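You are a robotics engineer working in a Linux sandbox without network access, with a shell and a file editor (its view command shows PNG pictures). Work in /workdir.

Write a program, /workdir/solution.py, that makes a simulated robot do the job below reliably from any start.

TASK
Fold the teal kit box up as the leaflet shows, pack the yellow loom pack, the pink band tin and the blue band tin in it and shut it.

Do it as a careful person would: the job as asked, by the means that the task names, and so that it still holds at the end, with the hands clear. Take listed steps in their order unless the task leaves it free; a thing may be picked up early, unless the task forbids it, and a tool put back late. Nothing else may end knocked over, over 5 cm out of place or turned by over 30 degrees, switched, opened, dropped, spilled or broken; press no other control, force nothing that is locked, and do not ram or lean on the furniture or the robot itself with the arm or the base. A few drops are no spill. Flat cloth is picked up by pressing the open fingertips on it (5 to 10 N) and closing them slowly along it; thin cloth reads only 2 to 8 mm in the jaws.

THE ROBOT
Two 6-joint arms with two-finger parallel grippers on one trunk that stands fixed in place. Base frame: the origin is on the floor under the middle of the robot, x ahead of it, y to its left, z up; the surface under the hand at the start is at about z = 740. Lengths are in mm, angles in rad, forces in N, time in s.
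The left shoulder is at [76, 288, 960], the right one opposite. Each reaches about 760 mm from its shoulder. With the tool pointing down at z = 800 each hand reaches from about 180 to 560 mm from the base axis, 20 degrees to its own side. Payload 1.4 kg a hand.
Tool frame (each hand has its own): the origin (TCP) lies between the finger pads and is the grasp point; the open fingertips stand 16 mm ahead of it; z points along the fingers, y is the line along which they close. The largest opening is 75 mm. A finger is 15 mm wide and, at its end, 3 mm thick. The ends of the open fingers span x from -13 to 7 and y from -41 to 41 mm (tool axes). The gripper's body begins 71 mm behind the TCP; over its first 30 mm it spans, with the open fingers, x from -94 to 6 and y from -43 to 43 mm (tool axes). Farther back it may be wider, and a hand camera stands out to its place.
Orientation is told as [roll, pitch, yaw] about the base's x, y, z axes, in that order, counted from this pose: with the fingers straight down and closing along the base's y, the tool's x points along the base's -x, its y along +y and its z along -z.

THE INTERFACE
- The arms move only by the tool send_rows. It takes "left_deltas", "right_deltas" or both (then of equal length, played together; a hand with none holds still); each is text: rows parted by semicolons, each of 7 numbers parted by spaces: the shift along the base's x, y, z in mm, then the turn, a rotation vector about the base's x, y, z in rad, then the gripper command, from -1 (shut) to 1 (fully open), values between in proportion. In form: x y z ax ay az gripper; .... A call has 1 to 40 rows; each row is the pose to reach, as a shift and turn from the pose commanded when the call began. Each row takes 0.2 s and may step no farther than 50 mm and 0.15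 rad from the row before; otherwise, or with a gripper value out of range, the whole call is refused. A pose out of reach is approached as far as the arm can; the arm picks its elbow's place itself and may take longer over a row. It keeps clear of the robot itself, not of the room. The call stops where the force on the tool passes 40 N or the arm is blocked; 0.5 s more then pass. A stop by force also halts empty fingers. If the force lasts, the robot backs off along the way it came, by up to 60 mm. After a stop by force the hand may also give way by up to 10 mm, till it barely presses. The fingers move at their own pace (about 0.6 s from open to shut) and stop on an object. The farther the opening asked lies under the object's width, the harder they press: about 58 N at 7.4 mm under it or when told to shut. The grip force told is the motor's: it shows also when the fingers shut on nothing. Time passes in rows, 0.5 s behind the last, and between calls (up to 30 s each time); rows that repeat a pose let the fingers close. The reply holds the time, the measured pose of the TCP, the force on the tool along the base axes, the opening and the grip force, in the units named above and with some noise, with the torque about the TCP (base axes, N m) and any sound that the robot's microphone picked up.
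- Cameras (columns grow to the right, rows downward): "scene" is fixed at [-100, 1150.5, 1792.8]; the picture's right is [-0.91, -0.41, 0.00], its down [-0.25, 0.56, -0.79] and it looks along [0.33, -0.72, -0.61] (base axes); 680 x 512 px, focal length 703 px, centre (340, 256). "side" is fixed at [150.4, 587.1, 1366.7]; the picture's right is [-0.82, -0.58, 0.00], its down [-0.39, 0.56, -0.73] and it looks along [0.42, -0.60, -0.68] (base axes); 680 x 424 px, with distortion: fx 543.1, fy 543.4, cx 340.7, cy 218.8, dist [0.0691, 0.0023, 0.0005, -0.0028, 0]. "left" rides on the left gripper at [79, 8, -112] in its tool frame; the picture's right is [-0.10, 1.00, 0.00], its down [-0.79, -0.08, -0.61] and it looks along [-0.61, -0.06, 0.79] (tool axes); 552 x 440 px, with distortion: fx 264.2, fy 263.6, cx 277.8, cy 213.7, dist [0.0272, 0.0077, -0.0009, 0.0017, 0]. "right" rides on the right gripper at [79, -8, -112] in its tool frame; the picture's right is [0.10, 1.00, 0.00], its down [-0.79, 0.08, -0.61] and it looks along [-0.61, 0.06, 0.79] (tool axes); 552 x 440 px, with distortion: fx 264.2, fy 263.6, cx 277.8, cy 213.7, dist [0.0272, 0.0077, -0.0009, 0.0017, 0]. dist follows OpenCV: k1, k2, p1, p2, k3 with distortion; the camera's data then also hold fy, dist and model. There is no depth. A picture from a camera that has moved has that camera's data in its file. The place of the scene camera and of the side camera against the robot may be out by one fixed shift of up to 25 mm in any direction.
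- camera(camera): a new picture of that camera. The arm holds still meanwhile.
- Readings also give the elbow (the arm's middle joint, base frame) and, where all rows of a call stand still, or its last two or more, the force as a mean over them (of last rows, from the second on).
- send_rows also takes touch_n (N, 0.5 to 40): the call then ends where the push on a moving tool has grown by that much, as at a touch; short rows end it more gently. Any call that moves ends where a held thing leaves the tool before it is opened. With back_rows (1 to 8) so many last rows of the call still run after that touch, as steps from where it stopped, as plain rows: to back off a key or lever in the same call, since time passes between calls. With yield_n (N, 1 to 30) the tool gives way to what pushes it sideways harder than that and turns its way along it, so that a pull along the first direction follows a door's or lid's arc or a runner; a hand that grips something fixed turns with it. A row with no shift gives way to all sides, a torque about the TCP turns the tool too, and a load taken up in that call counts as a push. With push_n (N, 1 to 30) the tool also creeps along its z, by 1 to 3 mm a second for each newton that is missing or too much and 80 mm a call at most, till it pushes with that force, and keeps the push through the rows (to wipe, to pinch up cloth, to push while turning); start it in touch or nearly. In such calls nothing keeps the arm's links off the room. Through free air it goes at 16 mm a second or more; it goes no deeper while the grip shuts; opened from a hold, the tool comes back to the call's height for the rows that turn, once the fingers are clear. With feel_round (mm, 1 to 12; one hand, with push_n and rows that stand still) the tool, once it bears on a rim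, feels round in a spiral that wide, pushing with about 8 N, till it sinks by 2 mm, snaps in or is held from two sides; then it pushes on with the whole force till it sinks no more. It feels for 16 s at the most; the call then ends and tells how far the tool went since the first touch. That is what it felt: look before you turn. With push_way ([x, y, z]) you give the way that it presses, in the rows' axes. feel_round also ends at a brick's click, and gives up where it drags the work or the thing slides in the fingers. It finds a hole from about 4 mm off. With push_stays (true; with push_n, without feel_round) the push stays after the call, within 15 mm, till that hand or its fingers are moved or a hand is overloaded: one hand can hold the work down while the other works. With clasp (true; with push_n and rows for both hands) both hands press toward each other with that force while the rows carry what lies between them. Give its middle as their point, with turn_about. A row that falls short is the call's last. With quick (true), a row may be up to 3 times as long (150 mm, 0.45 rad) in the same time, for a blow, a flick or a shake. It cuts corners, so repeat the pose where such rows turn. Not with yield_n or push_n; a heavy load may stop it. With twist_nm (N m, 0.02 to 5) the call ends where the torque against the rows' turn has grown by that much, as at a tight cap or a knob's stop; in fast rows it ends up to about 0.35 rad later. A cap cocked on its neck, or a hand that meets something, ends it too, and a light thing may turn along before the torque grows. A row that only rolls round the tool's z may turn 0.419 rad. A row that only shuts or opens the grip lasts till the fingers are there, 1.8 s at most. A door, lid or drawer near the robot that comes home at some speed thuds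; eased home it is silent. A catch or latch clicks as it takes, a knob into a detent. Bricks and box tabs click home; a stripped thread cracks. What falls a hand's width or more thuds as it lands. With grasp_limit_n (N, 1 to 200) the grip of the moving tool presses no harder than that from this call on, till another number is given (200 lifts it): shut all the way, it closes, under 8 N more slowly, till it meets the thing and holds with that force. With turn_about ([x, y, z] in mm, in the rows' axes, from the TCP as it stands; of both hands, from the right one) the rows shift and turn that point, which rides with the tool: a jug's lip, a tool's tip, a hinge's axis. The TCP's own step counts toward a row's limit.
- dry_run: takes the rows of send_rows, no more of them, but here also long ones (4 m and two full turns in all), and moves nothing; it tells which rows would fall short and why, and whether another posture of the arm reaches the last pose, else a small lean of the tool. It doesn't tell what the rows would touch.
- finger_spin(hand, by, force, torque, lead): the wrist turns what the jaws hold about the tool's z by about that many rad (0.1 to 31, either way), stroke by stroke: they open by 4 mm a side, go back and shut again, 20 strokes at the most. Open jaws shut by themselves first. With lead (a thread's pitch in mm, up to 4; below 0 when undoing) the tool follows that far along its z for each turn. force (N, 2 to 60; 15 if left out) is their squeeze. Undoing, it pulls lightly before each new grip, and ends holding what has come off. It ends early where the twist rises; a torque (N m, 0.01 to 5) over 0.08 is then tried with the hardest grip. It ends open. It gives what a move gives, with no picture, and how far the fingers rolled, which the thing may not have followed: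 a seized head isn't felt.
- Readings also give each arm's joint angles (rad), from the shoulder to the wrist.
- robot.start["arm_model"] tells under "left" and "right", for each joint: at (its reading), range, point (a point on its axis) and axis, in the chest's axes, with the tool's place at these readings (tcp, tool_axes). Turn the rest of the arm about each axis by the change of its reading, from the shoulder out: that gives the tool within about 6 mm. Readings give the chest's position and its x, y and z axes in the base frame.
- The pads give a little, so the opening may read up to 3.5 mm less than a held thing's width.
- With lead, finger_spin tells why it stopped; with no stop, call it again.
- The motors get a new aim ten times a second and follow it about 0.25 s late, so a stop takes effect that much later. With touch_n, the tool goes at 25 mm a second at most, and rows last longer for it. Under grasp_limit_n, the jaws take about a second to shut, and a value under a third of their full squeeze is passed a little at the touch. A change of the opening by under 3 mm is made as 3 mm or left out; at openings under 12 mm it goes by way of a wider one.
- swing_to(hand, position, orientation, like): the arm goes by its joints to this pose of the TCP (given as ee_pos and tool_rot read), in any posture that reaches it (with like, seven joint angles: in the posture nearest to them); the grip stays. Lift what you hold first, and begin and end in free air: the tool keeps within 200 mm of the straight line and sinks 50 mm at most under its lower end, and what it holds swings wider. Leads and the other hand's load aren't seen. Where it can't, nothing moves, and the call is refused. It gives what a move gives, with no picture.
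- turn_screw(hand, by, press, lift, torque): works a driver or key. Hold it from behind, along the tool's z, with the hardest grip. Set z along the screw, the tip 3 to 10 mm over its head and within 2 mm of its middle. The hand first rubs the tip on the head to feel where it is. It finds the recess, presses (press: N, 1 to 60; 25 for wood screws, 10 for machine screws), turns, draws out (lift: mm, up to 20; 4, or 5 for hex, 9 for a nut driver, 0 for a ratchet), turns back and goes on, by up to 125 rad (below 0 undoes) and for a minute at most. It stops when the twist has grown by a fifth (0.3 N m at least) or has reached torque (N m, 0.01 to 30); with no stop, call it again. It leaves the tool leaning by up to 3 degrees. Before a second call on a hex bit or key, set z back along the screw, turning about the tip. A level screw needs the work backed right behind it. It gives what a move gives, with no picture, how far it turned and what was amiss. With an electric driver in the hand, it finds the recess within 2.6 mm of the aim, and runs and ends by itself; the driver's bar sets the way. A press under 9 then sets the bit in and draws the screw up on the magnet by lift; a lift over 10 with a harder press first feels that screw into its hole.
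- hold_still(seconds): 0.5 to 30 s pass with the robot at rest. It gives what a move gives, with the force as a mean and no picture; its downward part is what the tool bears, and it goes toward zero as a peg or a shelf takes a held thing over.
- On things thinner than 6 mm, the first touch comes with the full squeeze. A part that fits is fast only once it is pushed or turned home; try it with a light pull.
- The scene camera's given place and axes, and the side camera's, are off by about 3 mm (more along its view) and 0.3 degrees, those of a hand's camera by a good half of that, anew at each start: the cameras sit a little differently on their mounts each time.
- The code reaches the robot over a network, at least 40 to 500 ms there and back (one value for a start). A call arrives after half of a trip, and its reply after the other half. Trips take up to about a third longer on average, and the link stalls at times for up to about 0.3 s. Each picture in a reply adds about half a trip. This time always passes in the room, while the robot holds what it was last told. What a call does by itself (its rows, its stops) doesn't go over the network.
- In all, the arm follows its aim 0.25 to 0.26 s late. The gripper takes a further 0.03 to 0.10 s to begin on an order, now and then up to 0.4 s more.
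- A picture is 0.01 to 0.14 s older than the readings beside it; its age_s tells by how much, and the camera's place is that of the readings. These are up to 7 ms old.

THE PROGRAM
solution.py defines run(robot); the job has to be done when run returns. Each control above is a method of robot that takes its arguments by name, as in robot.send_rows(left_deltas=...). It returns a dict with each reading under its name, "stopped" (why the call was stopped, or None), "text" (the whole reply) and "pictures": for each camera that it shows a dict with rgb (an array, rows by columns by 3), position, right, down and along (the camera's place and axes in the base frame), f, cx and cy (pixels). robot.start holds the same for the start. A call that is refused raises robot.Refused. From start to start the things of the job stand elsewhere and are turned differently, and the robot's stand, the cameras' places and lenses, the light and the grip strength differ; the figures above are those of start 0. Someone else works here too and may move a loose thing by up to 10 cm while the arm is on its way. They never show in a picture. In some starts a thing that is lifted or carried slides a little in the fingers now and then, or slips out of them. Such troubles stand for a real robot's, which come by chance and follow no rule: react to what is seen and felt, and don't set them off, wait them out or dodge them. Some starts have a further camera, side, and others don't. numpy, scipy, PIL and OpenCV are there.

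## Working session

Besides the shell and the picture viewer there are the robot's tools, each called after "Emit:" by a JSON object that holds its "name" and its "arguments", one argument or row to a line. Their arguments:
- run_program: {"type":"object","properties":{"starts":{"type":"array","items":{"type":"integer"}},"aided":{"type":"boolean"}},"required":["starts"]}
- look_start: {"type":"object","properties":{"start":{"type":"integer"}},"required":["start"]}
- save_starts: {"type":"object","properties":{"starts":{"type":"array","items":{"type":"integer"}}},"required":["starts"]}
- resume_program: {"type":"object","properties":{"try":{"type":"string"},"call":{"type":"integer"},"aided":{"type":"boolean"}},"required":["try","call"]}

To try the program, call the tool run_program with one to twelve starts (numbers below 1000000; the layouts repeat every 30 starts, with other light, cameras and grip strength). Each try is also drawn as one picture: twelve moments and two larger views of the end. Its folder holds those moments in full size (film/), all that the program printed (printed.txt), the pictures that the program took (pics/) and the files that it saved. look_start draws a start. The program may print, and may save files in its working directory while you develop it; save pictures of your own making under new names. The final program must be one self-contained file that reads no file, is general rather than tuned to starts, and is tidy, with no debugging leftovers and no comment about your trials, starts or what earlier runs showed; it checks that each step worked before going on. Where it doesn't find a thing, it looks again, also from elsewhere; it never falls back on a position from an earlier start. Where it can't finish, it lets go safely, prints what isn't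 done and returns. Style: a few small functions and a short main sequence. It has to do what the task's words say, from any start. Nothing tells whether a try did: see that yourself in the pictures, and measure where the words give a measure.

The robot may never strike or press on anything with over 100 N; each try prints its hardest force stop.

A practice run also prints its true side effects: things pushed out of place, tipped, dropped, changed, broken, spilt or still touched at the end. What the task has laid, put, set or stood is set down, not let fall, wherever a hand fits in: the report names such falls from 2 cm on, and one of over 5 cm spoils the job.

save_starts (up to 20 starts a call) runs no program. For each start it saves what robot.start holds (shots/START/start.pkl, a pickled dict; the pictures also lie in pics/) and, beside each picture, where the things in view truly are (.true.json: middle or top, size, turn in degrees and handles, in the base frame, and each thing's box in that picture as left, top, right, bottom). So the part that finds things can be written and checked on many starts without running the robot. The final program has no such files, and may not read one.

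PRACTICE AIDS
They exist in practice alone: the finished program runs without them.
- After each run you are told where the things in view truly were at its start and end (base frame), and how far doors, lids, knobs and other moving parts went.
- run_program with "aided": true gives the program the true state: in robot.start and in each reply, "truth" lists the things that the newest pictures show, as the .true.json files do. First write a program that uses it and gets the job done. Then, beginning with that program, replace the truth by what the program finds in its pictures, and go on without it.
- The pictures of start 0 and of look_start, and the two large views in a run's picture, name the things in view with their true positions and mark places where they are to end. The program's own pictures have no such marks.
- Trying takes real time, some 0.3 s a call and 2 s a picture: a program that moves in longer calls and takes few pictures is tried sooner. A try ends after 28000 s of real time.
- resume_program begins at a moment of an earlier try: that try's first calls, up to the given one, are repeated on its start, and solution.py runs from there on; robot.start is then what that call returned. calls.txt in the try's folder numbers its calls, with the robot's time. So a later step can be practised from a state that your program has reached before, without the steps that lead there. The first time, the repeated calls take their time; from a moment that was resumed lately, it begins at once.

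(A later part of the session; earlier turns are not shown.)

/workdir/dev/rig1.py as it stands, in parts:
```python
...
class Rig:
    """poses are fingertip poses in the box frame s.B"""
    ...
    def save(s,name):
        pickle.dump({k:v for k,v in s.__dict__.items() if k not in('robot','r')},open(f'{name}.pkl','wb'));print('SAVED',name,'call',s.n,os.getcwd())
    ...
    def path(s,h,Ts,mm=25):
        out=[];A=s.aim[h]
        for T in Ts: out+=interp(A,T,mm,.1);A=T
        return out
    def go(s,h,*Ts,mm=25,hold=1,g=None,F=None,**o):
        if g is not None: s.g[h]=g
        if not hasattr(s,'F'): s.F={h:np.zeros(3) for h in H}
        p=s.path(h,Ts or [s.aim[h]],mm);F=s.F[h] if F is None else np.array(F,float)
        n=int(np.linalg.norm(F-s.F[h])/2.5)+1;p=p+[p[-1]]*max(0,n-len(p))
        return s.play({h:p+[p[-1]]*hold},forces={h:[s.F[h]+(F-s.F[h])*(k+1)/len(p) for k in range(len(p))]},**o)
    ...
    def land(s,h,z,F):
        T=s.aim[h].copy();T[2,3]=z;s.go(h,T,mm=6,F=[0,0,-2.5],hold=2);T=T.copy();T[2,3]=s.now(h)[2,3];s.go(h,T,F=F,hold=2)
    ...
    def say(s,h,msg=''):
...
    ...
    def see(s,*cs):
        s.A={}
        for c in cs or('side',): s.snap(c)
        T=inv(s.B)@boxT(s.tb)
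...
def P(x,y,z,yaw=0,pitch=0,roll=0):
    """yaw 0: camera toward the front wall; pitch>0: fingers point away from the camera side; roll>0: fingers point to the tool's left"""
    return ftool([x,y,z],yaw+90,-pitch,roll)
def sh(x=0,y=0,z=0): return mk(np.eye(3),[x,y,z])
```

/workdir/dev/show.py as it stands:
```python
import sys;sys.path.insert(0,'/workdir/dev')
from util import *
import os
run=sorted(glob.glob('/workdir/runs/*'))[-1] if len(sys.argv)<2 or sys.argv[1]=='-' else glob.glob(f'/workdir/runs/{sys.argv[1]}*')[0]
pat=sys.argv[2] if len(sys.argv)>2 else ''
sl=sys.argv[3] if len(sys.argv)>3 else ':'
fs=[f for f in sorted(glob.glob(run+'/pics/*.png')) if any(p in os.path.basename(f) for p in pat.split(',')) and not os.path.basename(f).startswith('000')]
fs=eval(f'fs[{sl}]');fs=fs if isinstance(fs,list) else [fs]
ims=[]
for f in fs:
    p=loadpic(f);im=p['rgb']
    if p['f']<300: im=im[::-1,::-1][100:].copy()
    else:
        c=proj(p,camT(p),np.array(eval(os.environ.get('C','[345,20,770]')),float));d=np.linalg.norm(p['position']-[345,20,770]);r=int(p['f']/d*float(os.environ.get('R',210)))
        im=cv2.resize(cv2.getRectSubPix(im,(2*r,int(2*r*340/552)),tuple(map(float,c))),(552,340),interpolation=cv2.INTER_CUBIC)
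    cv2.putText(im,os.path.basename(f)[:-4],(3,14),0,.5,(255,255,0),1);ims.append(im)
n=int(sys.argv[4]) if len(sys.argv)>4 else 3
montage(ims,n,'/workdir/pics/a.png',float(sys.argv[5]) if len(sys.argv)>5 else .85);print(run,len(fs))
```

Emit:
{"name": "resume_program", "arguments": {
  "try": "009_start29",
  "call": 25,
  "aided": true
}}

```text
start 29: the program ran to its end; ended at 144 s after 78 calls; force stops 0; side effects: kit box is still touched; picture: runs/011_start29/film.png
truly, at the start (base frame, mm): teal kit box middle [345.0, 20.0, 741.0], turned -99.0 degrees; yellow loom pack middle [407.0, -291.0, 758.0], turned -46.0 degrees; teal kit box inside top [349.0, 19.0, 742.0], turned -99.0 degrees; pink band tin middle [300.0, -395.0, 757.0], turned -46.0 degrees; blue band tin middle [353.0, -343.0, 757.0], turned -46.0 degrees; party goods board middle [353.0, -343.0, 744.0], turned -46.0 degrees; teal kit box front wall middle [270.0, 32.0, 741.0], turned to 0.0 degrees (shut 90.0, open 0.0); teal kit box right front ear middle [255.0, -72.0, 741.0], turned to -0.0 degrees (shut 90.0, open 0.0); teal kit box right outer wall middle [327.0, -90.0, 741.0], turned to -0.0 degrees (shut 90.0, open 0.0); teal kit box right inner wall middle [319.0, -143.0, 741.0], turned to -0.0 degrees (shut 90.0, open 0.0); teal kit box right wall top middle [323.0, -117.0, 741.0], turned to -0.0 degrees (shut 90.0, open 0.0); teal kit box left front ear middle [288.0, 136.0, 741.0], turned to -0.0 degrees (shut 90.0, open 0.0); teal kit box back wall middle [420.0, 8.0, 741.0], turned to -0.0 degrees (shut 90.0, open 0.0); teal kit box left outer wall middle [362.0, 130.0, 741.0], turned to -0.0 degrees (shut 90.0, open 0.0); teal kit box right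 back ear middle [402.0, -96.0, 741.0], turned to 0.0 degrees (shut 90.0, open 0.0); teal kit box left wall top middle [366.0, 157.0, 741.0], turned to -0.0 degrees (shut 90.0, open 0.0)
truly, at the end (base frame, mm): teal kit box middle [345.0, 20.0, 741.0], turned -99.0 degrees; yellow loom pack middle [407.0, -291.0, 758.0], turned -46.0 degrees; teal kit box inside top [349.0, 20.0, 742.0], turned -99.0 degrees; pink band tin middle [300.0, -395.0, 757.0], turned -46.0 degrees; blue band tin middle [353.0, -343.0, 757.0], turned -46.0 degrees; teal kit box right wall top middle [323.0, -116.0, 741.0], turned to -0.1 degrees (shut 90.0, open 0.0); teal kit box right inner wall middle [319.0, -143.0, 741.0], turned to 0.1 degrees (shut 90.0, open 0.0); teal kit box right outer wall middle [327.0, -89.0, 741.0], turned to 0.0 degrees (shut 90.0, open 0.0); teal kit box right front ear middle [255.0, -72.0, 741.0], turned to 0.0 degrees (shut 90.0, open 0.0); teal kit box left outer wall middle [362.0, 130.0, 741.0], turned to 0.0 degrees (shut 90.0, open 0.0); teal kit box back wall middle [420.0, 8.0, 741.0], turned to 0.0 degrees (shut 90.0, open 0.0); teal kit box left back ear middle [435.0, 113.0, 741.0], turned to 0.0 degrees (shut 90.0, open 0.0); teal kit box front wall middle [270.0, 32.0, 741.0], turned to 0.0 degrees (shut 90.0, open 0.0); teal kit box left wall top middle [367.0, 157.0, 741.0], turned to -0.0 degrees (shut 90.0, open 0.0); teal kit box left front ear middle [288.0, 136.0, 741.0], turned to 0.0 degrees (shut 90.0, open 0.0); teal kit box right back ear middle [402.0, -96.0, 741.0], turned to 0.0 degrees (shut 90.0, open 0.0)
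truly, parts that move: teal kit box front wall turns from 90 (shut) to 0 (open) degrees: 0 at the start, 0 to 0 on the way, 0 at the end; teal kit box right front ear turns from 90 (shut) to 0 (open) degrees: -0 at the start, -0 to -0 on the way, 0 at the end; teal kit box right outer wall turns from 90 (shut) to 0 (open) degrees: -0 at the start, -0 to 2.7 on the way, 0 at the end; teal kit box right inner wall turns from 90 (shut) to 0 (open) degrees: -0 at the start, -0 to 1.4 on the way, 0.1 at the end; teal kit box right wall top turns from 90 (shut) to 0 (open) degrees: -0 at the start, -0.1 to 1.6 on the way, -0.1 at the end; teal kit box left front ear turns from 90 (shut) to 0 (open) degrees: -0 at the start, -0 to -0 on the way, 0 at the end; teal kit box back wall turns from 90 (shut) to 0 (open) degrees: -0 at the start, -0 to -0 on the way, 0 at the end; teal kit box left outer wall turns from 90 (shut) to 0 (open) degrees: -0 at the start, -0 to -0 on the way, 0 at the end
TRY 0 2 2 z0 0.7 [186.3  -2.4   1. ] [-1.9 -0.1 -1.1] -> [179.9   3.2  10.2] [-1.2 -0.2  0.9]
[32] box [0. 0. 1.] [0. 0. 0.] tilt 0 {'row': 1.0}
[34] box [0. 0. 1.] [0. 0. 0.] tilt 0 {'row': 1.0}
TRY 0 3.5 2 z0 0.4 [185.8  -2.7   1.4] [-3.3 -0.1 -1.5] -> [185.5  -2.9   7.1] [-2.9  0.4  2.7]
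[43] box [0. 0. 1.] [0. 0. 0.] tilt 0 {'riw': 1.4, 'rwt': 1.6, 'row': 1.9}
[45] box [0. 0. 1.] [0. 0. 0.] tilt 0 {'rwt': 1.3, 'riw': 1.3}
TRY 7 2 2 z0 -0.7 [186.7  -1.5  -0.1] [-2.3 -0.  -1.6] -> [186.5  -1.7   7.2] [-1.5  0.   1.5]
[54] box [0. 0. 1.] [0. 0. 0.] tilt 0 {'riw': 0.9, 'rwt': 1.2, 'row': 2.7}
[56] box [0. 0. 1.] [0. 0. 0.] tilt 0 {'rwt': 1.3, 'riw': 1.1}
TRY 7 3.5 2 z0 -0.9 [186.2  -3.8  -0.1] [-3.6  0.1 -1.2] -> [185.5  -3.5   7.1] [-2.9  0.4  2. ]
[65] box [0. 0. 1.] [0. 0. 0.] tilt 0 {'riw': 1.1, 'rwt': 1.3, 'row': 2.3}
[67] box [0. 0. 1.] [0. 0. 0.] tilt 0 {'rwt': 1.3, 'riw': 1.3}
TRY -7 3 2 z0 9.1 [167.7   4.    9. ] [-0.3  0.1  0.4] -> [167.4   5.4  18.4] [-0.2  0.   1.5]
[76] box [0. 0. 1.] [0. 0. 0.] tilt 0 {}
[78] box [0. 0. 1.] [0. 0. 0.] tilt 0 {}
TRY 15 2 2 z0 -0.9 [187.   -2.5  -0. ] [-2.4 -0.2 -1.3] -> [181.6   0.5  10.6] [-1.3 -0.1  0.5]
[87] box [0. 0. 1.] [0. 0. 0.] tilt 0 {'riw': 0.6, 'rwt': 0.8, 'row': 0.7}
[89] box [0. 0. 1.] [0. 0. 0.] tilt 0 {'rwt': 0.8, 'riw': 0.6, 'row': 0.7}
TRY 7 3 5 z0 -0.6 [186.2  -1.8   0.2] [-3.  -0.3 -1.6] -> [185.8  -1.7   7.3] [-2.4 -0.1  1.9]
[98] box [0. 0. 1.] [0. 0. 0.] tilt 0 {'riw': 1.1, 'rwt': 1.3, 'row': 2.6}
[100] box [0. 0. 1.] [0. 0. 0.] tilt 0 {'rwt': 1.3, 'riw': 1.2}
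[103] box [0. 0. 1.] [0. 0. 0.] tilt 0 {}
```

```bash
cd /workdir; cat > solution.py <<'EOF'
import sys;sys.path.insert(0,'/workdir/dev')
from rig1 import *
def run(robot):
    g=Rig(robot,'/workdir/runs/009_start29/a.pkl')
    p=lambda x,z,r=7:P(x,-25,z,0,0,r)@sh(0,37.5)
    g.go('right',p(194,10),F=[0,0,0],g=1)
    g.land('right',p(0,0)[2,3],[0,0,-1.5]);z=g.aim['right'][2,3]-p(0,0)[2,3]
    g.go('right',p(189,z),F=[-3.2,0,-1.5],mm=3,hold=1)
    g.go('right',F=[-3.2,0,0],hold=1)
    g.go('right',p(188.5,z+10),F=[-3.2,0,1],mm=4,hold=0)
    g.go('right',p(188,14,20),p(186,16,35),p(182,16,50),F=[-2,0,1],mm=6,hold=1);g.say('right');g.see('right')
    g.go('right',p(165,12,50),F=[0,0,0],mm=6,hold=1);g.say('right');g.see('right');g.save('a')
    g.go('right',p(155,30,50),mm=10);g.say('right');g.see('right')
    g.go('right',p(200,20,50),mm=10);g.say('right');g.see('right')
    g.go('right',P(200,0,20,0,0,50),g=-1);g.go('right',P(200,0,5,0,0,50),P(170,0,5,0,0,50),mm=10);g.say('right');g.see('right')
    g.save('b')
EOF
```

```text
(no output)
```

Emit:
{"name": "resume_program", "arguments": {
  "try": "009_start29",
  "call": 25,
  "aided": true
}}

```text
start 29: the program ran to its end; ended at 68 s after 17 calls; force stops 0; side effects: kit box is still touched; picture: runs/012_start29/film.png
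truly, at the start (base frame, mm): teal kit box middle [345.0, 20.0, 741.0], turned -99.0 degrees; yellow loom pack middle [407.0, -291.0, 758.0], turned -46.0 degrees; teal kit box inside top [349.0, 19.0, 742.0], turned -99.0 degrees; pink band tin middle [300.0, -395.0, 757.0], turned -46.0 degrees; blue band tin middle [353.0, -343.0, 757.0], turned -46.0 degrees; party goods board middle [353.0, -343.0, 744.0], turned -46.0 degrees; teal kit box front wall middle [270.0, 32.0, 741.0], turned to 0.0 degrees (shut 90.0, open 0.0); teal kit box right front ear middle [255.0, -72.0, 741.0], turned to -0.0 degrees (shut 90.0, open 0.0); teal kit box right outer wall middle [327.0, -90.0, 741.0], turned to -0.0 degrees (shut 90.0, open 0.0); teal kit box right inner wall middle [319.0, -143.0, 741.0], turned to -0.0 degrees (shut 90.0, open 0.0); teal kit box right wall top middle [323.0, -117.0, 741.0], turned to -0.0 degrees (shut 90.0, open 0.0); teal kit box left front ear middle [288.0, 136.0, 741.0], turned to -0.0 degrees (shut 90.0, open 0.0); teal kit box back wall middle [420.0, 8.0, 741.0], turned to -0.0 degrees (shut 90.0, open 0.0); teal kit box left outer wall middle [362.0, 130.0, 741.0], turned to -0.0 degrees (shut 90.0, open 0.0); teal kit box right back ear middle [402.0, -96.0, 741.0], turned to 0.0 degrees (shut 90.0, open 0.0); teal kit box left wall top middle [366.0, 157.0, 741.0], turned to -0.0 degrees (shut 90.0, open 0.0)
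truly, at the end (base frame, mm): teal kit box middle [345.0, 20.0, 741.0], turned -99.0 degrees; yellow loom pack middle [407.0, -291.0, 758.0], turned -46.0 degrees; teal kit box inside top [349.0, 20.0, 742.0], turned -99.0 degrees; pink band tin middle [300.0, -395.0, 757.0], turned -46.0 degrees; blue band tin middle [353.0, -343.0, 757.0], turned -46.0 degrees; teal kit box right inner wall middle [319.0, -143.0, 742.0], turned to 1.1 degrees (shut 90.0, open 0.0); teal kit box right wall top middle [323.0, -116.0, 741.0], turned to 1.0 degrees (shut 90.0, open 0.0); teal kit box left outer wall middle [362.0, 130.0, 741.0], turned to 0.0 degrees (shut 90.0, open 0.0); teal kit box right outer wall middle [327.0, -89.0, 741.0], turned to 0.3 degrees (shut 90.0, open 0.0); teal kit box back wall middle [420.0, 8.0, 741.0], turned to 0.0 degrees (shut 90.0, open 0.0); teal kit box left back ear middle [435.0, 112.0, 741.0], turned to 0.0 degrees (shut 90.0, open 0.0); teal kit box front wall middle [270.0, 32.0, 741.0], turned to 0.0 degrees (shut 90.0, open 0.0); teal kit box left wall top middle [367.0, 157.0, 741.0], turned to -0.0 degrees (shut 90.0, open 0.0); teal kit box right front ear middle [255.0, -72.0, 741.0], turned to 0.0 degrees (shut 90.0, open 0.0); teal kit box left front ear middle [288.0, 136.0, 741.0], turned to 0.0 degrees (shut 90.0, open 0.0); teal kit box right back ear middle [402.0, -96.0, 741.0], turned to 0.0 degrees (shut 90.0, open 0.0)
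truly, parts that move: teal kit box front wall turns from 90 (shut) to 0 (open) degrees: 0 at the start, 0 to 0 on the way, 0 at the end; teal kit box right front ear turns from 90 (shut) to 0 (open) degrees: -0 at the start, -0 to -0 on the way, 0 at the end; teal kit box right outer wall turns from 90 (shut) to 0 (open) degrees: -0 at the start, -0 to 2.4 on the way, 0.3 at the end; teal kit box right inner wall turns from 90 (shut) to 0 (open) degrees: -0 at the start, -0 to 1.3 on the way, 1.1 at the end; teal kit box right wall top turns from 90 (shut) to 0 (open) degrees: -0 at the start, -0 to 1.5 on the way, 1 at the end; teal kit box left front ear turns from 90 (shut) to 0 (open) degrees: -0 at the start, -0 to -0 on the way, 0 at the end; teal kit box back wall turns from 90 (shut) to 0 (open) degrees: -0 at the start, -0 to -0 on the way, 0 at the end; teal kit box left outer wall turns from 90 (shut) to 0 (open) degrees: -0 at the start, -0 to -0 on the way, 0 at the end
[32]  right aim [157.9 -25.   44.7] at [150.  -25.6  50.9] F [0.7 0.2 0.8] w 75.0
[33] box [0. 0. 1.] [0. 0. 0.] tilt 0 {'riw': 1.1, 'rwt': 1.0}
[34]  right aim [140.9 -25.   40.7] at [139.7 -27.1  40.6] F [-1.7 -0.  -1.4] w 75.0
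[35] box [0. 0. 1.] [0. 0. 0.] tilt 0 {'riw': 1.1, 'rwt': 1.0}
SAVED a call 35 /workdir/runs/012_start29
[36]  right aim [130.9 -25.   58.7] at [129.3 -29.3  55.9] F [ 1.3 -0.3  0.2] w 75.0
[37] box [0. 0. 1.] [0. 0. 0.] tilt 0 {'rwt': 1.0, 'riw': 1.1}
[38]  right aim [175.9 -25.   48.7] at [173.8 -26.9  47.1] F [ 1.4 -0.3  1. ] w 75.0
[39] box [0. 0. 1.] [0. 0. 0.] tilt 0 {'riw': 1.1, 'rwt': 1.0}
[41]  right aim [170.   0.   5.] at [168.4  -3.2   4.6] F [-0.1 -0.2 -0.4]
[42] box [0. 0. 1.] [0. 0. 0.] tilt 0 {'riw': 1.1, 'rwt': 1.0}
SAVED b call 42 /workdir/runs/012_start29
```

```bash
cd /workdir; python3 dev/show.py - right 1:
```

```text
/workdir/runs/012_start29 5
```

View /workdir/pics/a.png

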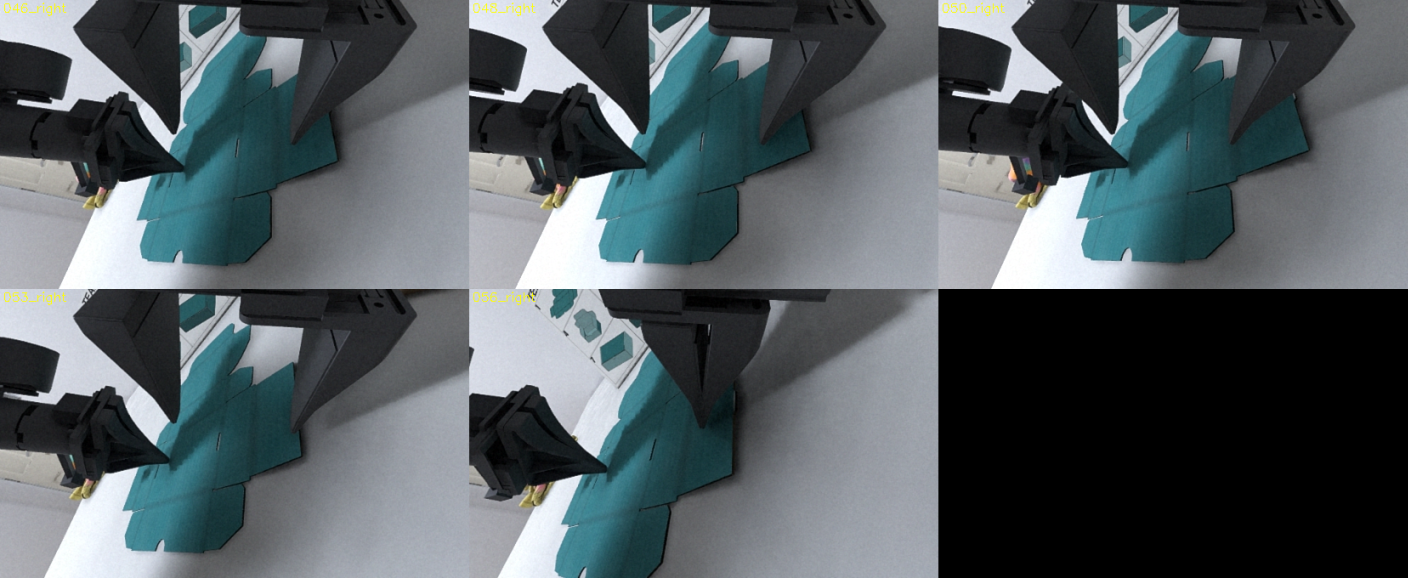

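```bash
cd /workdir; ls; ls runs; cat dev/rig1.py; cat solution.py
```

```text
dev
pics
runs
shots
solution.py
start0
003_start10
004_start29
005_start29
006_start29
007_start29
008_start29
009_start29
010_start29
011_start29
012_start29
import numpy as np,pickle,os
from kin import *
from rig0 import interp,H
from util import camT,boxT
import flat
from scipy.optimize import least_squares
np.set_printoptions(precision=1,suppress=True,linewidth=200)
LOG=[]
KP=np.array([80,80,80,10,10,10.]);SG=np.array([.4,.6,.7,.06,.06,.05])
TIP=mk(np.eye(3),[0,0,16])
class Rig:
    """poses are fingertip poses in the box frame s.B"""
    def __init__(s,robot,state=None):
        s.robot=robot;s.r=robot.start
        if state:
            s.__dict__.update(pickle.load(open(state,'rb')));return
        s.K={h:Kin(s.r['arm_model'][h]) for h in H};s.dq={h:np.zeros(6) for h in H}
        s.cmd={h:read(s.r,h) for h in H};s.g={h:1. for h in H};s.n=0;s.A={};s.off={h:np.zeros(3) for h in H};s.note(s.r['truth'])
        s.aim={h:s.now(h) for h in H}
    def save(s,name):
        pickle.dump({k:v for k,v in s.__dict__.items() if k not in('robot','r')},open(f'{name}.pkl','wb'));print('SAVED',name,'call',s.n,os.getcwd())
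    def note(s,tr):
        for t in tr:
            if 'now' in t: s.A[t['name'][13:]]=t['now']
            if t['name']=='teal kit box': s.tb=t
        if not hasattr(s,'B'): s.B=boxT(s.tb);s.B[2,3]=740
    def rebase(s):
        B=boxT(s.tb);B[2,3]=740
        for h in H: s.aim[h]=inv(B)@s.B@s.aim[h]
        s.B=B
    def q(s,h): return s.K[h].ik(read(s.r,h),np.array(s.r[h+'_joint angles'])[JI])[0]
    def now(s,h): return inv(s.B)@s.K[h].fk(s.q(h)+s.dq[h])@TIP
    def Jt(s,h,q):
        T,J=s.K[h].jac(q);return s.B[:3,:3].T@(J[:3]+np.cross(J[3:].T,T[:3,2]*16).T)/1000
    def force(s,h):
        q=s.q(h);e=s.K[h].ik(s.cmd[h],q)[0]-q
        return np.linalg.lstsq(s.Jt(h,q).T/SG[:,None],KP*e/SG,rcond=None)[0]
    def play(s,paths,grips=None,forces=None,**o):
        n=max(len(p) for p in paths.values());P={};G={}
        for h,p in paths.items():
            q=s.q(h)+s.dq[h];P[h]=[]
            if not hasattr(s,'F'): s.F={h:np.zeros(3) for h in H}
            F=list((forces or {}).get(h,[s.F[h]]));F=(F+[F[-1]]*n)[:n];s.F[h]=np.array(F[-1],float)
            for T,f in zip((p+[p[-1]]*n)[:n],F):
                q,e=s.K[h].ik(s.B@T@inv(TIP),q);m=s.K[h].margin(q-s.dq[h])
                if e>1 or m.min()<.01: raise RuntimeError(f'{h} unreachable {T[:3,3]} {np.degrees(q)} {e}')
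                W=s.K[h].fk(q-s.dq[h]+s.Jt(h,q).T@f/KP);W[:3,3]+=s.off[h];P[h].append(W)
            G[h]=(grips or {}).get(h,[s.g[h]]);G[h]=(list(G[h])+[G[h][-1]]*n)[:n];s.g[h]=G[h][-1];s.aim[h]=p[-1]
        for i in range(0,n,40):
            kw={}
            for h,p in P.items():
                p=p[i:i+40];C=s.cmd[h]
                kw[h+'_deltas']=';'.join(' '.join('%.4f'%v for v in[*(T[:3,3]-C[:3,3]),*lg(T[:3,:3]@C[:3,:3].T),g]) for T,g in zip(p,G[h][i:]))
                s.cmd[h]=p[-1]
            s.r=s.robot.send_rows(**kw,**o);s.n+=1
            for h in paths: LOG.append(dict(h=h,n=s.n,qc=s.K[h].ik(s.cmd[h],s.q(h))[0],q=s.q(h),F=s.r.get(h+'_mean force',s.r[h+'_wrist_force']),F1=s.r[h+'_wrist_force'],M=s.r[h+'_ft_torque'],stop=s.r['stopped']))
            odd=[l for l in s.r['text'].split('\n') if not l.startswith(('left_','right_','chest','clock','left joints','right joints'))]
            if odd: print('   !',odd,s.r['stopped'])
            if s.r['stopped'] or any('out of reach' in l for l in odd):
                for h in paths: s.cmd[h]=read(s.r,h);s.aim[h]=s.now(h);s.off[h]=np.zeros(3);s.F[h]=np.zeros(3)
                break
        return s.r
    def path(s,h,Ts,mm=25):
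        out=[];A=s.aim[h]
        for T in Ts: out+=interp(A,T,mm,.1);A=T
        return out
    def go(s,h,*Ts,mm=25,hold=1,g=None,F=None,**o):
        if g is not None: s.g[h]=g
        if not hasattr(s,'F'): s.F={h:np.zeros(3) for h in H}
        p=s.path(h,Ts or [s.aim[h]],mm);F=s.F[h] if F is None else np.array(F,float)
        n=int(np.linalg.norm(F-s.F[h])/2.5)+1;p=p+[p[-1]]*max(0,n-len(p))
        return s.play({h:p+[p[-1]]*hold},forces={h:[s.F[h]+(F-s.F[h])*(k+1)/len(p) for k in range(len(p))]},**o)
    def shifted(s,h,d): T=s.aim[h].copy();T[:3,3]+=d;return T
    def land(s,h,z,F):
        T=s.aim[h].copy();T[2,3]=z;s.go(h,T,mm=6,F=[0,0,-2.5],hold=2);T=T.copy();T[2,3]=s.now(h)[2,3];s.go(h,T,F=F,hold=2)
    def settle(s,h,n=2,mask=(1,1,1)):
        for _ in range(n):
            e=(s.aim[h][:3,3]-s.now(h)[:3,3])*mask
            if np.linalg.norm(e)<.7: break
            s.off[h]=s.off[h]+s.B[:3,:3]@e*.8;s.play({h:[s.aim[h]]*3})
    def say(s,h,msg=''):
        N=s.now(h);print(f'[{s.n}]',msg,h,'aim',s.aim[h][:3,3],'at',N[:3,3],'F',s.force(h),*(('w',s.r[h+'_grip_width']) if s.r[h+'_grip_width']>.3 else ()))
    def snap(s,c):
        r=s.robot.camera(camera=c);s.n+=1;s.note(r['truth']);return r['pictures'][c]
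    def see(s,*cs):
        s.A={}
        for c in cs or('side',): s.snap(c)
        T=inv(s.B)@boxT(s.tb)
        print(f'[{s.n}] box',T[:3,3],np.degrees(lg(T[:3,:3])),'tilt',s.tb['tilt'],{''.join(w[0] for w in k.split()):v for k,v in s.A.items() if abs(v)>.5})
    def calibrate(s,h,poses):
        obs=[];Bz=s.B@mk(np.eye(3),[0,0,.8])
        for T in poses:
            s.go(h,T,mm=35);p=s.snap(h);M=inv(read(s.r,h))@camT(p)
            C,n,e=flat.fit_multi(p,inv(Bz)@s.K[h].fk(s.q(h)+s.dq[h])@M)
            if n>80: obs.append((s.q(h),Bz@C@inv(M)))
            def res(x): return np.r_[np.concatenate([np.r_[(A:=s.K[h].fk(q+x))[:3,3]-G[:3,3],200*lg(A[:3,:3]@G[:3,:3].T)] for q,G in obs]),x*20]
            x=least_squares(res,s.dq[h]);s.dq[h]=x.x;print(h,n,np.degrees(x.x),np.abs(x.fun).max().round(1));s.aim[h]=s.now(h)
def P(x,y,z,yaw=0,pitch=0,roll=0):
    """yaw 0: camera toward the front wall; pitch>0: fingers point away from the camera side; roll>0: fingers point to the tool's left"""
    return ftool([x,y,z],yaw+90,-pitch,roll)
def sh(x=0,y=0,z=0): return mk(np.eye(3),[x,y,z])
import sys;sys.path.insert(0,'/workdir/dev')
from rig1 import *
def run(robot):
    g=Rig(robot,'/workdir/runs/009_start29/a.pkl')
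    p=lambda x,z,r=7:P(x,-25,z,0,0,r)@sh(0,37.5)
    g.go('right',p(194,10),F=[0,0,0],g=1)
    g.land('right',p(0,0)[2,3],[0,0,-1.5]);z=g.aim['right'][2,3]-p(0,0)[2,3]
    g.go('right',p(189,z),F=[-3.2,0,-1.5],mm=3,hold=1)
    g.go('right',F=[-3.2,0,0],hold=1)
    g.go('right',p(188.5,z+10),F=[-3.2,0,1],mm=4,hold=0)
    g.go('right',p(188,14,20),p(186,16,35),p(182,16,50),F=[-2,0,1],mm=6,hold=1);g.say('right');g.see('right')
    g.go('right',p(165,12,50),F=[0,0,0],mm=6,hold=1);g.say('right');g.see('right');g.save('a')
    g.go('right',p(155,30,50),mm=10);g.say('right');g.see('right')
    g.go('right',p(200,20,50),mm=10);g.say('right');g.see('right')
    g.go('right',P(200,0,20,0,0,50),g=-1);g.go('right',P(200,0,5,0,0,50),P(170,0,5,0,0,50),mm=10);g.say('right');g.see('right')
    g.save('b')
```

```bash
cd /workdir; cat dev/kin.py; cat dev/util.py; cat dev/flat.py; cat dev/show.py; cat dev/rig0.py
```

```text
import numpy as np
from scipy.spatial.transform import Rotation as Rot
R0=np.diag([-1.,1,-1])
JI=[0,1,3,4,5,6]
def mk(R,p):
    T=np.eye(4);T[:3,:3]=R;T[:3,3]=p;return T
def inv(T): return mk(T[:3,:3].T,-T[:3,:3].T@T[:3,3])
def rv(v):
    v=np.asarray(v,float);a=np.linalg.norm(v)
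    if a<1e-12: return np.eye(3)
    x,y,z=v/a;K=np.array([[0,-z,y],[z,0,-x],[-y,x,0]]);return np.eye(3)+np.sin(a)*K+(1-np.cos(a))*K@K
def lg(R): return Rot.from_matrix(R).as_rotvec()
def read(r,h): return mk(Rot.from_euler('xyz',r[h+'_tool_rot']).as_matrix()@R0,r[h+'_ee_pos'])
def tool(p,roll=0,pitch=0,yaw=0): return mk(Rot.from_euler('xyz',[roll,pitch,yaw],degrees=True).as_matrix()@R0,p)
def ftool(p,yaw=0,pitch=0,roll=0): return mk(Rot.from_euler('ZYX',[yaw,pitch,roll],degrees=True).as_matrix()@R0,p)
class Kin:
    def __init__(s,m,chest=(0,0,960)):
        s.at=np.array(m['at'])[JI];s.rng=np.array(m['range'])[JI];s.pt=np.array(m['point'])[JI]+chest
        s.ax=np.array(m['axis'])[JI];s.ax/=np.linalg.norm(s.ax,axis=1)[:,None]
        U,_,V=np.linalg.svd(np.array(m['tool_axes']).T);s.T0=mk(U@V,np.array(m['tcp'])+chest)
    def fk(s,q,full=False):
        T=np.eye(4);A=[];P=[]
        for i in range(6):
            A.append(T[:3,:3]@s.ax[i]);P.append(T[:3,:3]@s.pt[i]+T[:3,3])
            R=rv(s.ax[i]*(q[i]-s.at[i]));T=T@mk(R,s.pt[i]-R@s.pt[i])
        T=T@s.T0
        return (T,np.array(A),np.array(P)) if full else T
    def jac(s,q):
        T,A,P=s.fk(q,True);return T,np.vstack([np.cross(A,T[:3,3]-P).T,A.T])
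    def ik(s,G,q=None,clip=False):
        q=np.array(s.at if q is None else q,float)
        for _ in range(60):
            T,J=s.jac(q);e=np.r_[G[:3,3]-T[:3,3],200*lg(G[:3,:3]@T[:3,:3].T)];J[3:]*=200
            if np.linalg.norm(e)<.02: break
            d=np.linalg.solve(J.T@J+25*np.eye(6),J.T@e);q+=d*min(1,.4/np.abs(d).max())
            if clip:q=np.clip(q,*s.rng.T)
        return q,np.linalg.norm(e)
    def margin(s,q): return np.minimum(q-s.rng[:,0],s.rng[:,1]-q)
import json,glob,pickle,numpy as np,cv2
from scipy.spatial.transform import Rotation as Rot
def loadpic(path):
    p=json.load(open(path[:-4]+'.json')); p={k:(np.array(v) if isinstance(v,list) else v) for k,v in p.items()}
    p['rgb']=cv2.imread(path)[:,:,::-1].copy(); return p
def truth(s):
    T={}
    for f in sorted(glob.glob(f'/workdir/shots/{s}/pics/*.true.json')):
        for t in json.load(open(f))['things']: T[t['name']]=t
    return T
def start(s): return pickle.load(open(f'/workdir/shots/{s}/start.pkl','rb'))
def Kd(p): return np.array([[p['f'],0,p['cx']],[0,p.get('fy',p['f']),p['cy']],[0,0,1.]]),np.array(p.get('dist',[0,0,0,0,0]),float)
def camT(p):
    T=np.eye(4);M=np.array([p['right'],p['down'],p['along']]).T
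    U,_,V=np.linalg.svd(M);T[:3,:3]=U@V;T[:3,3]=p['position'];return T
def proj(p,Tcam,P):
    q=(np.asarray(P,float)-Tcam[:3,3])@Tcam[:3,:3]
    x=q[...,0]/q[...,2];y=q[...,1]/q[...,2];K,d=Kd(p);r=x*x+y*y;k=1+d[0]*r+d[1]*r*r+d[4]*r**3
    return np.stack([K[0,0]*(x*k+2*d[2]*x*y+d[3]*(r+2*x*x))+K[0,2],K[1,1]*(y*k+d[2]*(r+2*y*y)+2*d[3]*x*y)+K[1,2]],-1)
def boxT(t):
    T=np.eye(4);T[:3,:3]=Rot.from_euler('z',t['yaw'],degrees=True).as_matrix();T[:3,3]=t['centre'];return T
def rect(p,Tcam,x0,x1,y0,y1,s,z=0.75):
    X,Y=np.meshgrid(np.arange(x0,x1,1/s),np.arange(y1,y0,-1/s))
    uv=proj(p,Tcam,np.stack([X,Y,X*0+z],-1)).astype(np.float32)
    return cv2.remap(p['rgb'],uv[...,0],uv[...,1],cv2.INTER_CUBIC)
def montage(ims,n,path,f=1):
    h=max(i.shape[0] for i in ims);w=max(i.shape[1] for i in ims)
    ims=[np.pad(i,((0,h-i.shape[0]),(0,w-i.shape[1]),(0,0))) for i in ims]
    while len(ims)%n: ims.append(ims[0]*0)
    M=np.vstack([np.hstack(ims[i:i+n]) for i in range(0,len(ims),n)])
    if f!=1: M=cv2.resize(M,None,fx=f,fy=f,interpolation=cv2.INTER_AREA if f<1 else cv2.INTER_CUBIC)
    cv2.imwrite(path,M[:,:,::-1])
import numpy as np,cv2
from scipy.ndimage import map_coordinates
from scipy.optimize import least_squares
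from kin import *
from util import proj,camT
HALF=[(0,-90),(7.5,-93),(10.5,-100.5),(83,-100.5),(83,-99),(104,-98),(129,-84),(129,-56),(129,-52),(135.7,-52),(135.7,-48.5),(189,-45.3),(189,45.3),(135.7,48.5),(135.7,52),(129,52),(129,56),(129,84),(104,98.5),(83,99.5),(77,102.5),(86,105),(96,112),(107,126),(117.5,146),(117.5,181),(77,195),(77,201),(71.5,201),(71.5,226),(66,239),(52,245),(0,245)]
import os
if os.path.exists('/workdir/dev/half.npy'): HALF=[tuple(v) for v in np.load('/workdir/dev/half.npy')]
def samples(half=None,step=3):
    half=HALF if half is None else half
    P=[];N=[];I=[]
    for i,(a,b) in enumerate(zip(np.array(half[:-1]),np.array(half[1:]))):
        L=np.linalg.norm(b-a)
        if L<15: continue
        t=(b-a)/L
        for s in np.arange(3,L-2,step):
            for m in(1,-1): P.append([*((a+t*s)*[m,1]),0]);N.append([t[1]*m,-t[0],0]);I.append((i,s/L))
    return np.array(P),np.array(N),np.array(I)
def teal(rgb):
    f=rgb.astype(np.float32)+6;gb=(f[...,1]+f[...,2])/2
    return (gb-f[...,0])/(gb+f[...,0])
def upd(T,x): return T@mk(rv(x[:3]),x[3:6])
def find(p,te,red,T,P,N,rng):
    P=P.copy();P[:,2]=-.75*np.sign(((T[:3,3]-P)*N).sum(1))
    a=proj(p,T,P);n=proj(p,T,P+N)-a;tt=proj(p,T,P+np.cross(N,[0,0,1]))-a
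    n2=np.stack([tt[:,1],-tt[:,0]],1);n2/=np.linalg.norm(n2,axis=1)[:,None];n=n2*np.sign((n2*n).sum(1))[:,None]
    s=np.arange(-rng-3,rng+3.1,0.5);q=a[:,None]+s[None,:,None]*n[:,None]
    v=map_coordinates(te,[q[...,1],q[...,0]],order=1,cval=np.nan);r=map_coordinates(red,[q[...,1],q[...,0]],order=1,cval=np.nan)
    sc=np.nan_to_num((v[:,:-12]-v[:,12:]>0.15)*(r[:,12:]>r[:,:-12]*1.6+10)*(r[:,7:-5]-r[:,5:-7]))
    k=sc.argmax(1);ok=(sc.max(1)>8)&(((P-T[:3,3])@T[:3,2])>20)
    w=np.take_along_axis(r,k[:,None]+np.arange(13),1);lo=w[:,:2].mean(1);hi=w[:,-2:].mean(1)
    fr=np.clip((w-lo[:,None])/(hi-lo+1e-6)[:,None],0,1)
    off=s[k]+(6.25-.5*fr.sum(1));ok&=np.isfinite(off)
    return P,a+(np.nan_to_num(off)-.2)[:,None]*n,n,ok
def fit(p,T,half=None,rngs=(16,10,6,3,2,2),full=False):
    P0,N,I=samples(half);te=cv2.GaussianBlur(teal(p['rgb']),(0,0),0.8);red=p['rgb'][...,0].astype(np.float32)
    for rng in rngs:
        P,tgt,n,ok=find(p,te,red,T,P0,N,rng)
        if ok.sum()<40: return None,0,0
        x=least_squares(lambda x:((proj(p,upd(T,x),P[ok])-tgt[ok])*n[ok]).sum(1),np.zeros(6),loss='cauchy',f_scale=max(rng/5,.4),x_scale=[.003]*3+[1]*3)
        T=upd(T,x.x)
    if full: return T,(P[ok],tgt[ok],n[ok],N[ok],I[ok]),np.median(np.abs(x.fun))
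    return T,(np.abs(x.fun)<1).sum(),np.median(np.abs(x.fun))
def fit_multi(p,T0,**k):
    best=(None,0,0)
    for dx in ([0,0,0],[.05,0,0],[-.05,0,0],[0,.05,0],[0,-.05,0]):
        r=fit(p,upd(T0,np.r_[dx,0,0,0]),**k)
        if r[1]>best[1]: best=r
    return best
import sys;sys.path.insert(0,'/workdir/dev')
from util import *
import os
run=sorted(glob.glob('/workdir/runs/*'))[-1] if len(sys.argv)<2 or sys.argv[1]=='-' else glob.glob(f'/workdir/runs/{sys.argv[1]}*')[0]
pat=sys.argv[2] if len(sys.argv)>2 else ''
sl=sys.argv[3] if len(sys.argv)>3 else ':'
fs=[f for f in sorted(glob.glob(run+'/pics/*.png')) if any(p in os.path.basename(f) for p in pat.split(',')) and not os.path.basename(f).startswith('000')]
fs=eval(f'fs[{sl}]');fs=fs if isinstance(fs,list) else [fs]
ims=[]
for f in fs:
    p=loadpic(f);im=p['rgb']
    if p['f']<300: im=im[::-1,::-1][100:].copy()
    else:
        c=proj(p,camT(p),np.array(eval(os.environ.get('C','[345,20,770]')),float));d=np.linalg.norm(p['position']-[345,20,770]);r=int(p['f']/d*float(os.environ.get('R',210)))
        im=cv2.resize(cv2.getRectSubPix(im,(2*r,int(2*r*340/552)),tuple(map(float,c))),(552,340),interpolation=cv2.INTER_CUBIC)
    cv2.putText(im,os.path.basename(f)[:-4],(3,14),0,.5,(255,255,0),1);ims.append(im)
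n=int(sys.argv[4]) if len(sys.argv)>4 else 3
montage(ims,n,'/workdir/pics/a.png',float(sys.argv[5]) if len(sys.argv)>5 else .85);print(run,len(fs))
import numpy as np,pickle,time
from kin import *
H=('left','right')
def interp(A,B,mm,rad=0.12):
    d=B[:3,3]-A[:3,3];w=lg(B[:3,:3]@A[:3,:3].T);n=int(max(np.linalg.norm(d)/mm,np.linalg.norm(w)/rad))+1
    return [mk(rv(w*k/n)@A[:3,:3],A[:3,3]+d*k/n) for k in range(1,n+1)]
class Rig:
    def __init__(s,robot):
        s.robot=robot;s.r=robot.start;s.cmd={h:read(s.r,h) for h in H};s.g={h:s.r[h+'_grip_width']/37.5-1 for h in H}
        s.g={h:float(np.clip(v,-1,1)) for h,v in s.g.items()}
        s.log=[]
    def q(s,h): return np.array(s.r[h+'_joint angles'])[JI]
    def play(s,paths,**o):
        n=max(len(p) for p in paths.values())
        for i in range(0,n,40):
            kw={}
            for h,p in paths.items():
                p=(p+[p[-1]]*n)[:n][i:i+40];C=s.cmd[h]
                kw[h+'_deltas']=';'.join(' '.join('%.4f'%v for v in[*(T[:3,3]-C[:3,3]),*lg(T[:3,:3]@C[:3,:3].T),s.g[h]]) for T in p)
                s.cmd[h]=p[-1]
            s.r=s.robot.send_rows(**kw,**o)
            odd=[l for l in s.r['text'].split('\n') if not l.startswith(('left_','right_','chest','clock','left joints','right joints'))]
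            if odd: print('   !',odd,s.r['stopped'])
            if s.r['stopped'] or any('out of reach' in l for l in odd):
                for h in paths: s.cmd[h]=read(s.r,h)
                break
        return s.r
    def go(s,h,T,mm=30,hold=2,**o): return s.play({h:interp(s.cmd[h],T,mm)+[T]*hold},**o)
    def snap(s,c):
        r=s.robot.camera(camera=c);s.truth=r.get('truth');return r['pictures'][c]
```

View /workdir/start0/pics/000_scene.png

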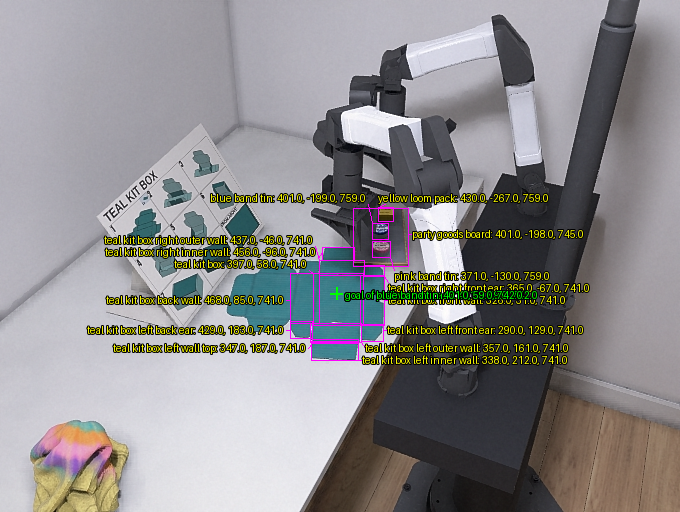

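```bash
cd /workdir; cat > solution.py <<'E'
import sys;sys.path.insert(0,'/workdir/dev')
from rig1 import *
def run(robot):
    g=Rig(robot,'/workdir/runs/009_start29/a.pkl')
    p=lambda x,z,r=3:P(x,-25,z,0,0,r)@sh(0,37.5)
    for k in range(2):
        g.go('right',p(194,10),F=[0,0,0],g=1)
        g.land('right',p(0,0)[2,3],[0,0,-1.5]);z=g.aim['right'][2,3]-p(0,0)[2,3]
        g.go('right',p(189,z),F=[-4,0,-1.5],mm=3,hold=1)
        g.go('right',F=[-4,0,0],hold=0)
        g.go('right',p(188.5,z+10),p(186,z+25),p(180,z+40),F=[-4,0,.5],mm=7,hold=0);g.say('right');g.see('right')
        g.go('right',p(200,z+40),F=[0,0,0]);g.see('right')
    g.save('a')
E
```

```text
(no output)
```

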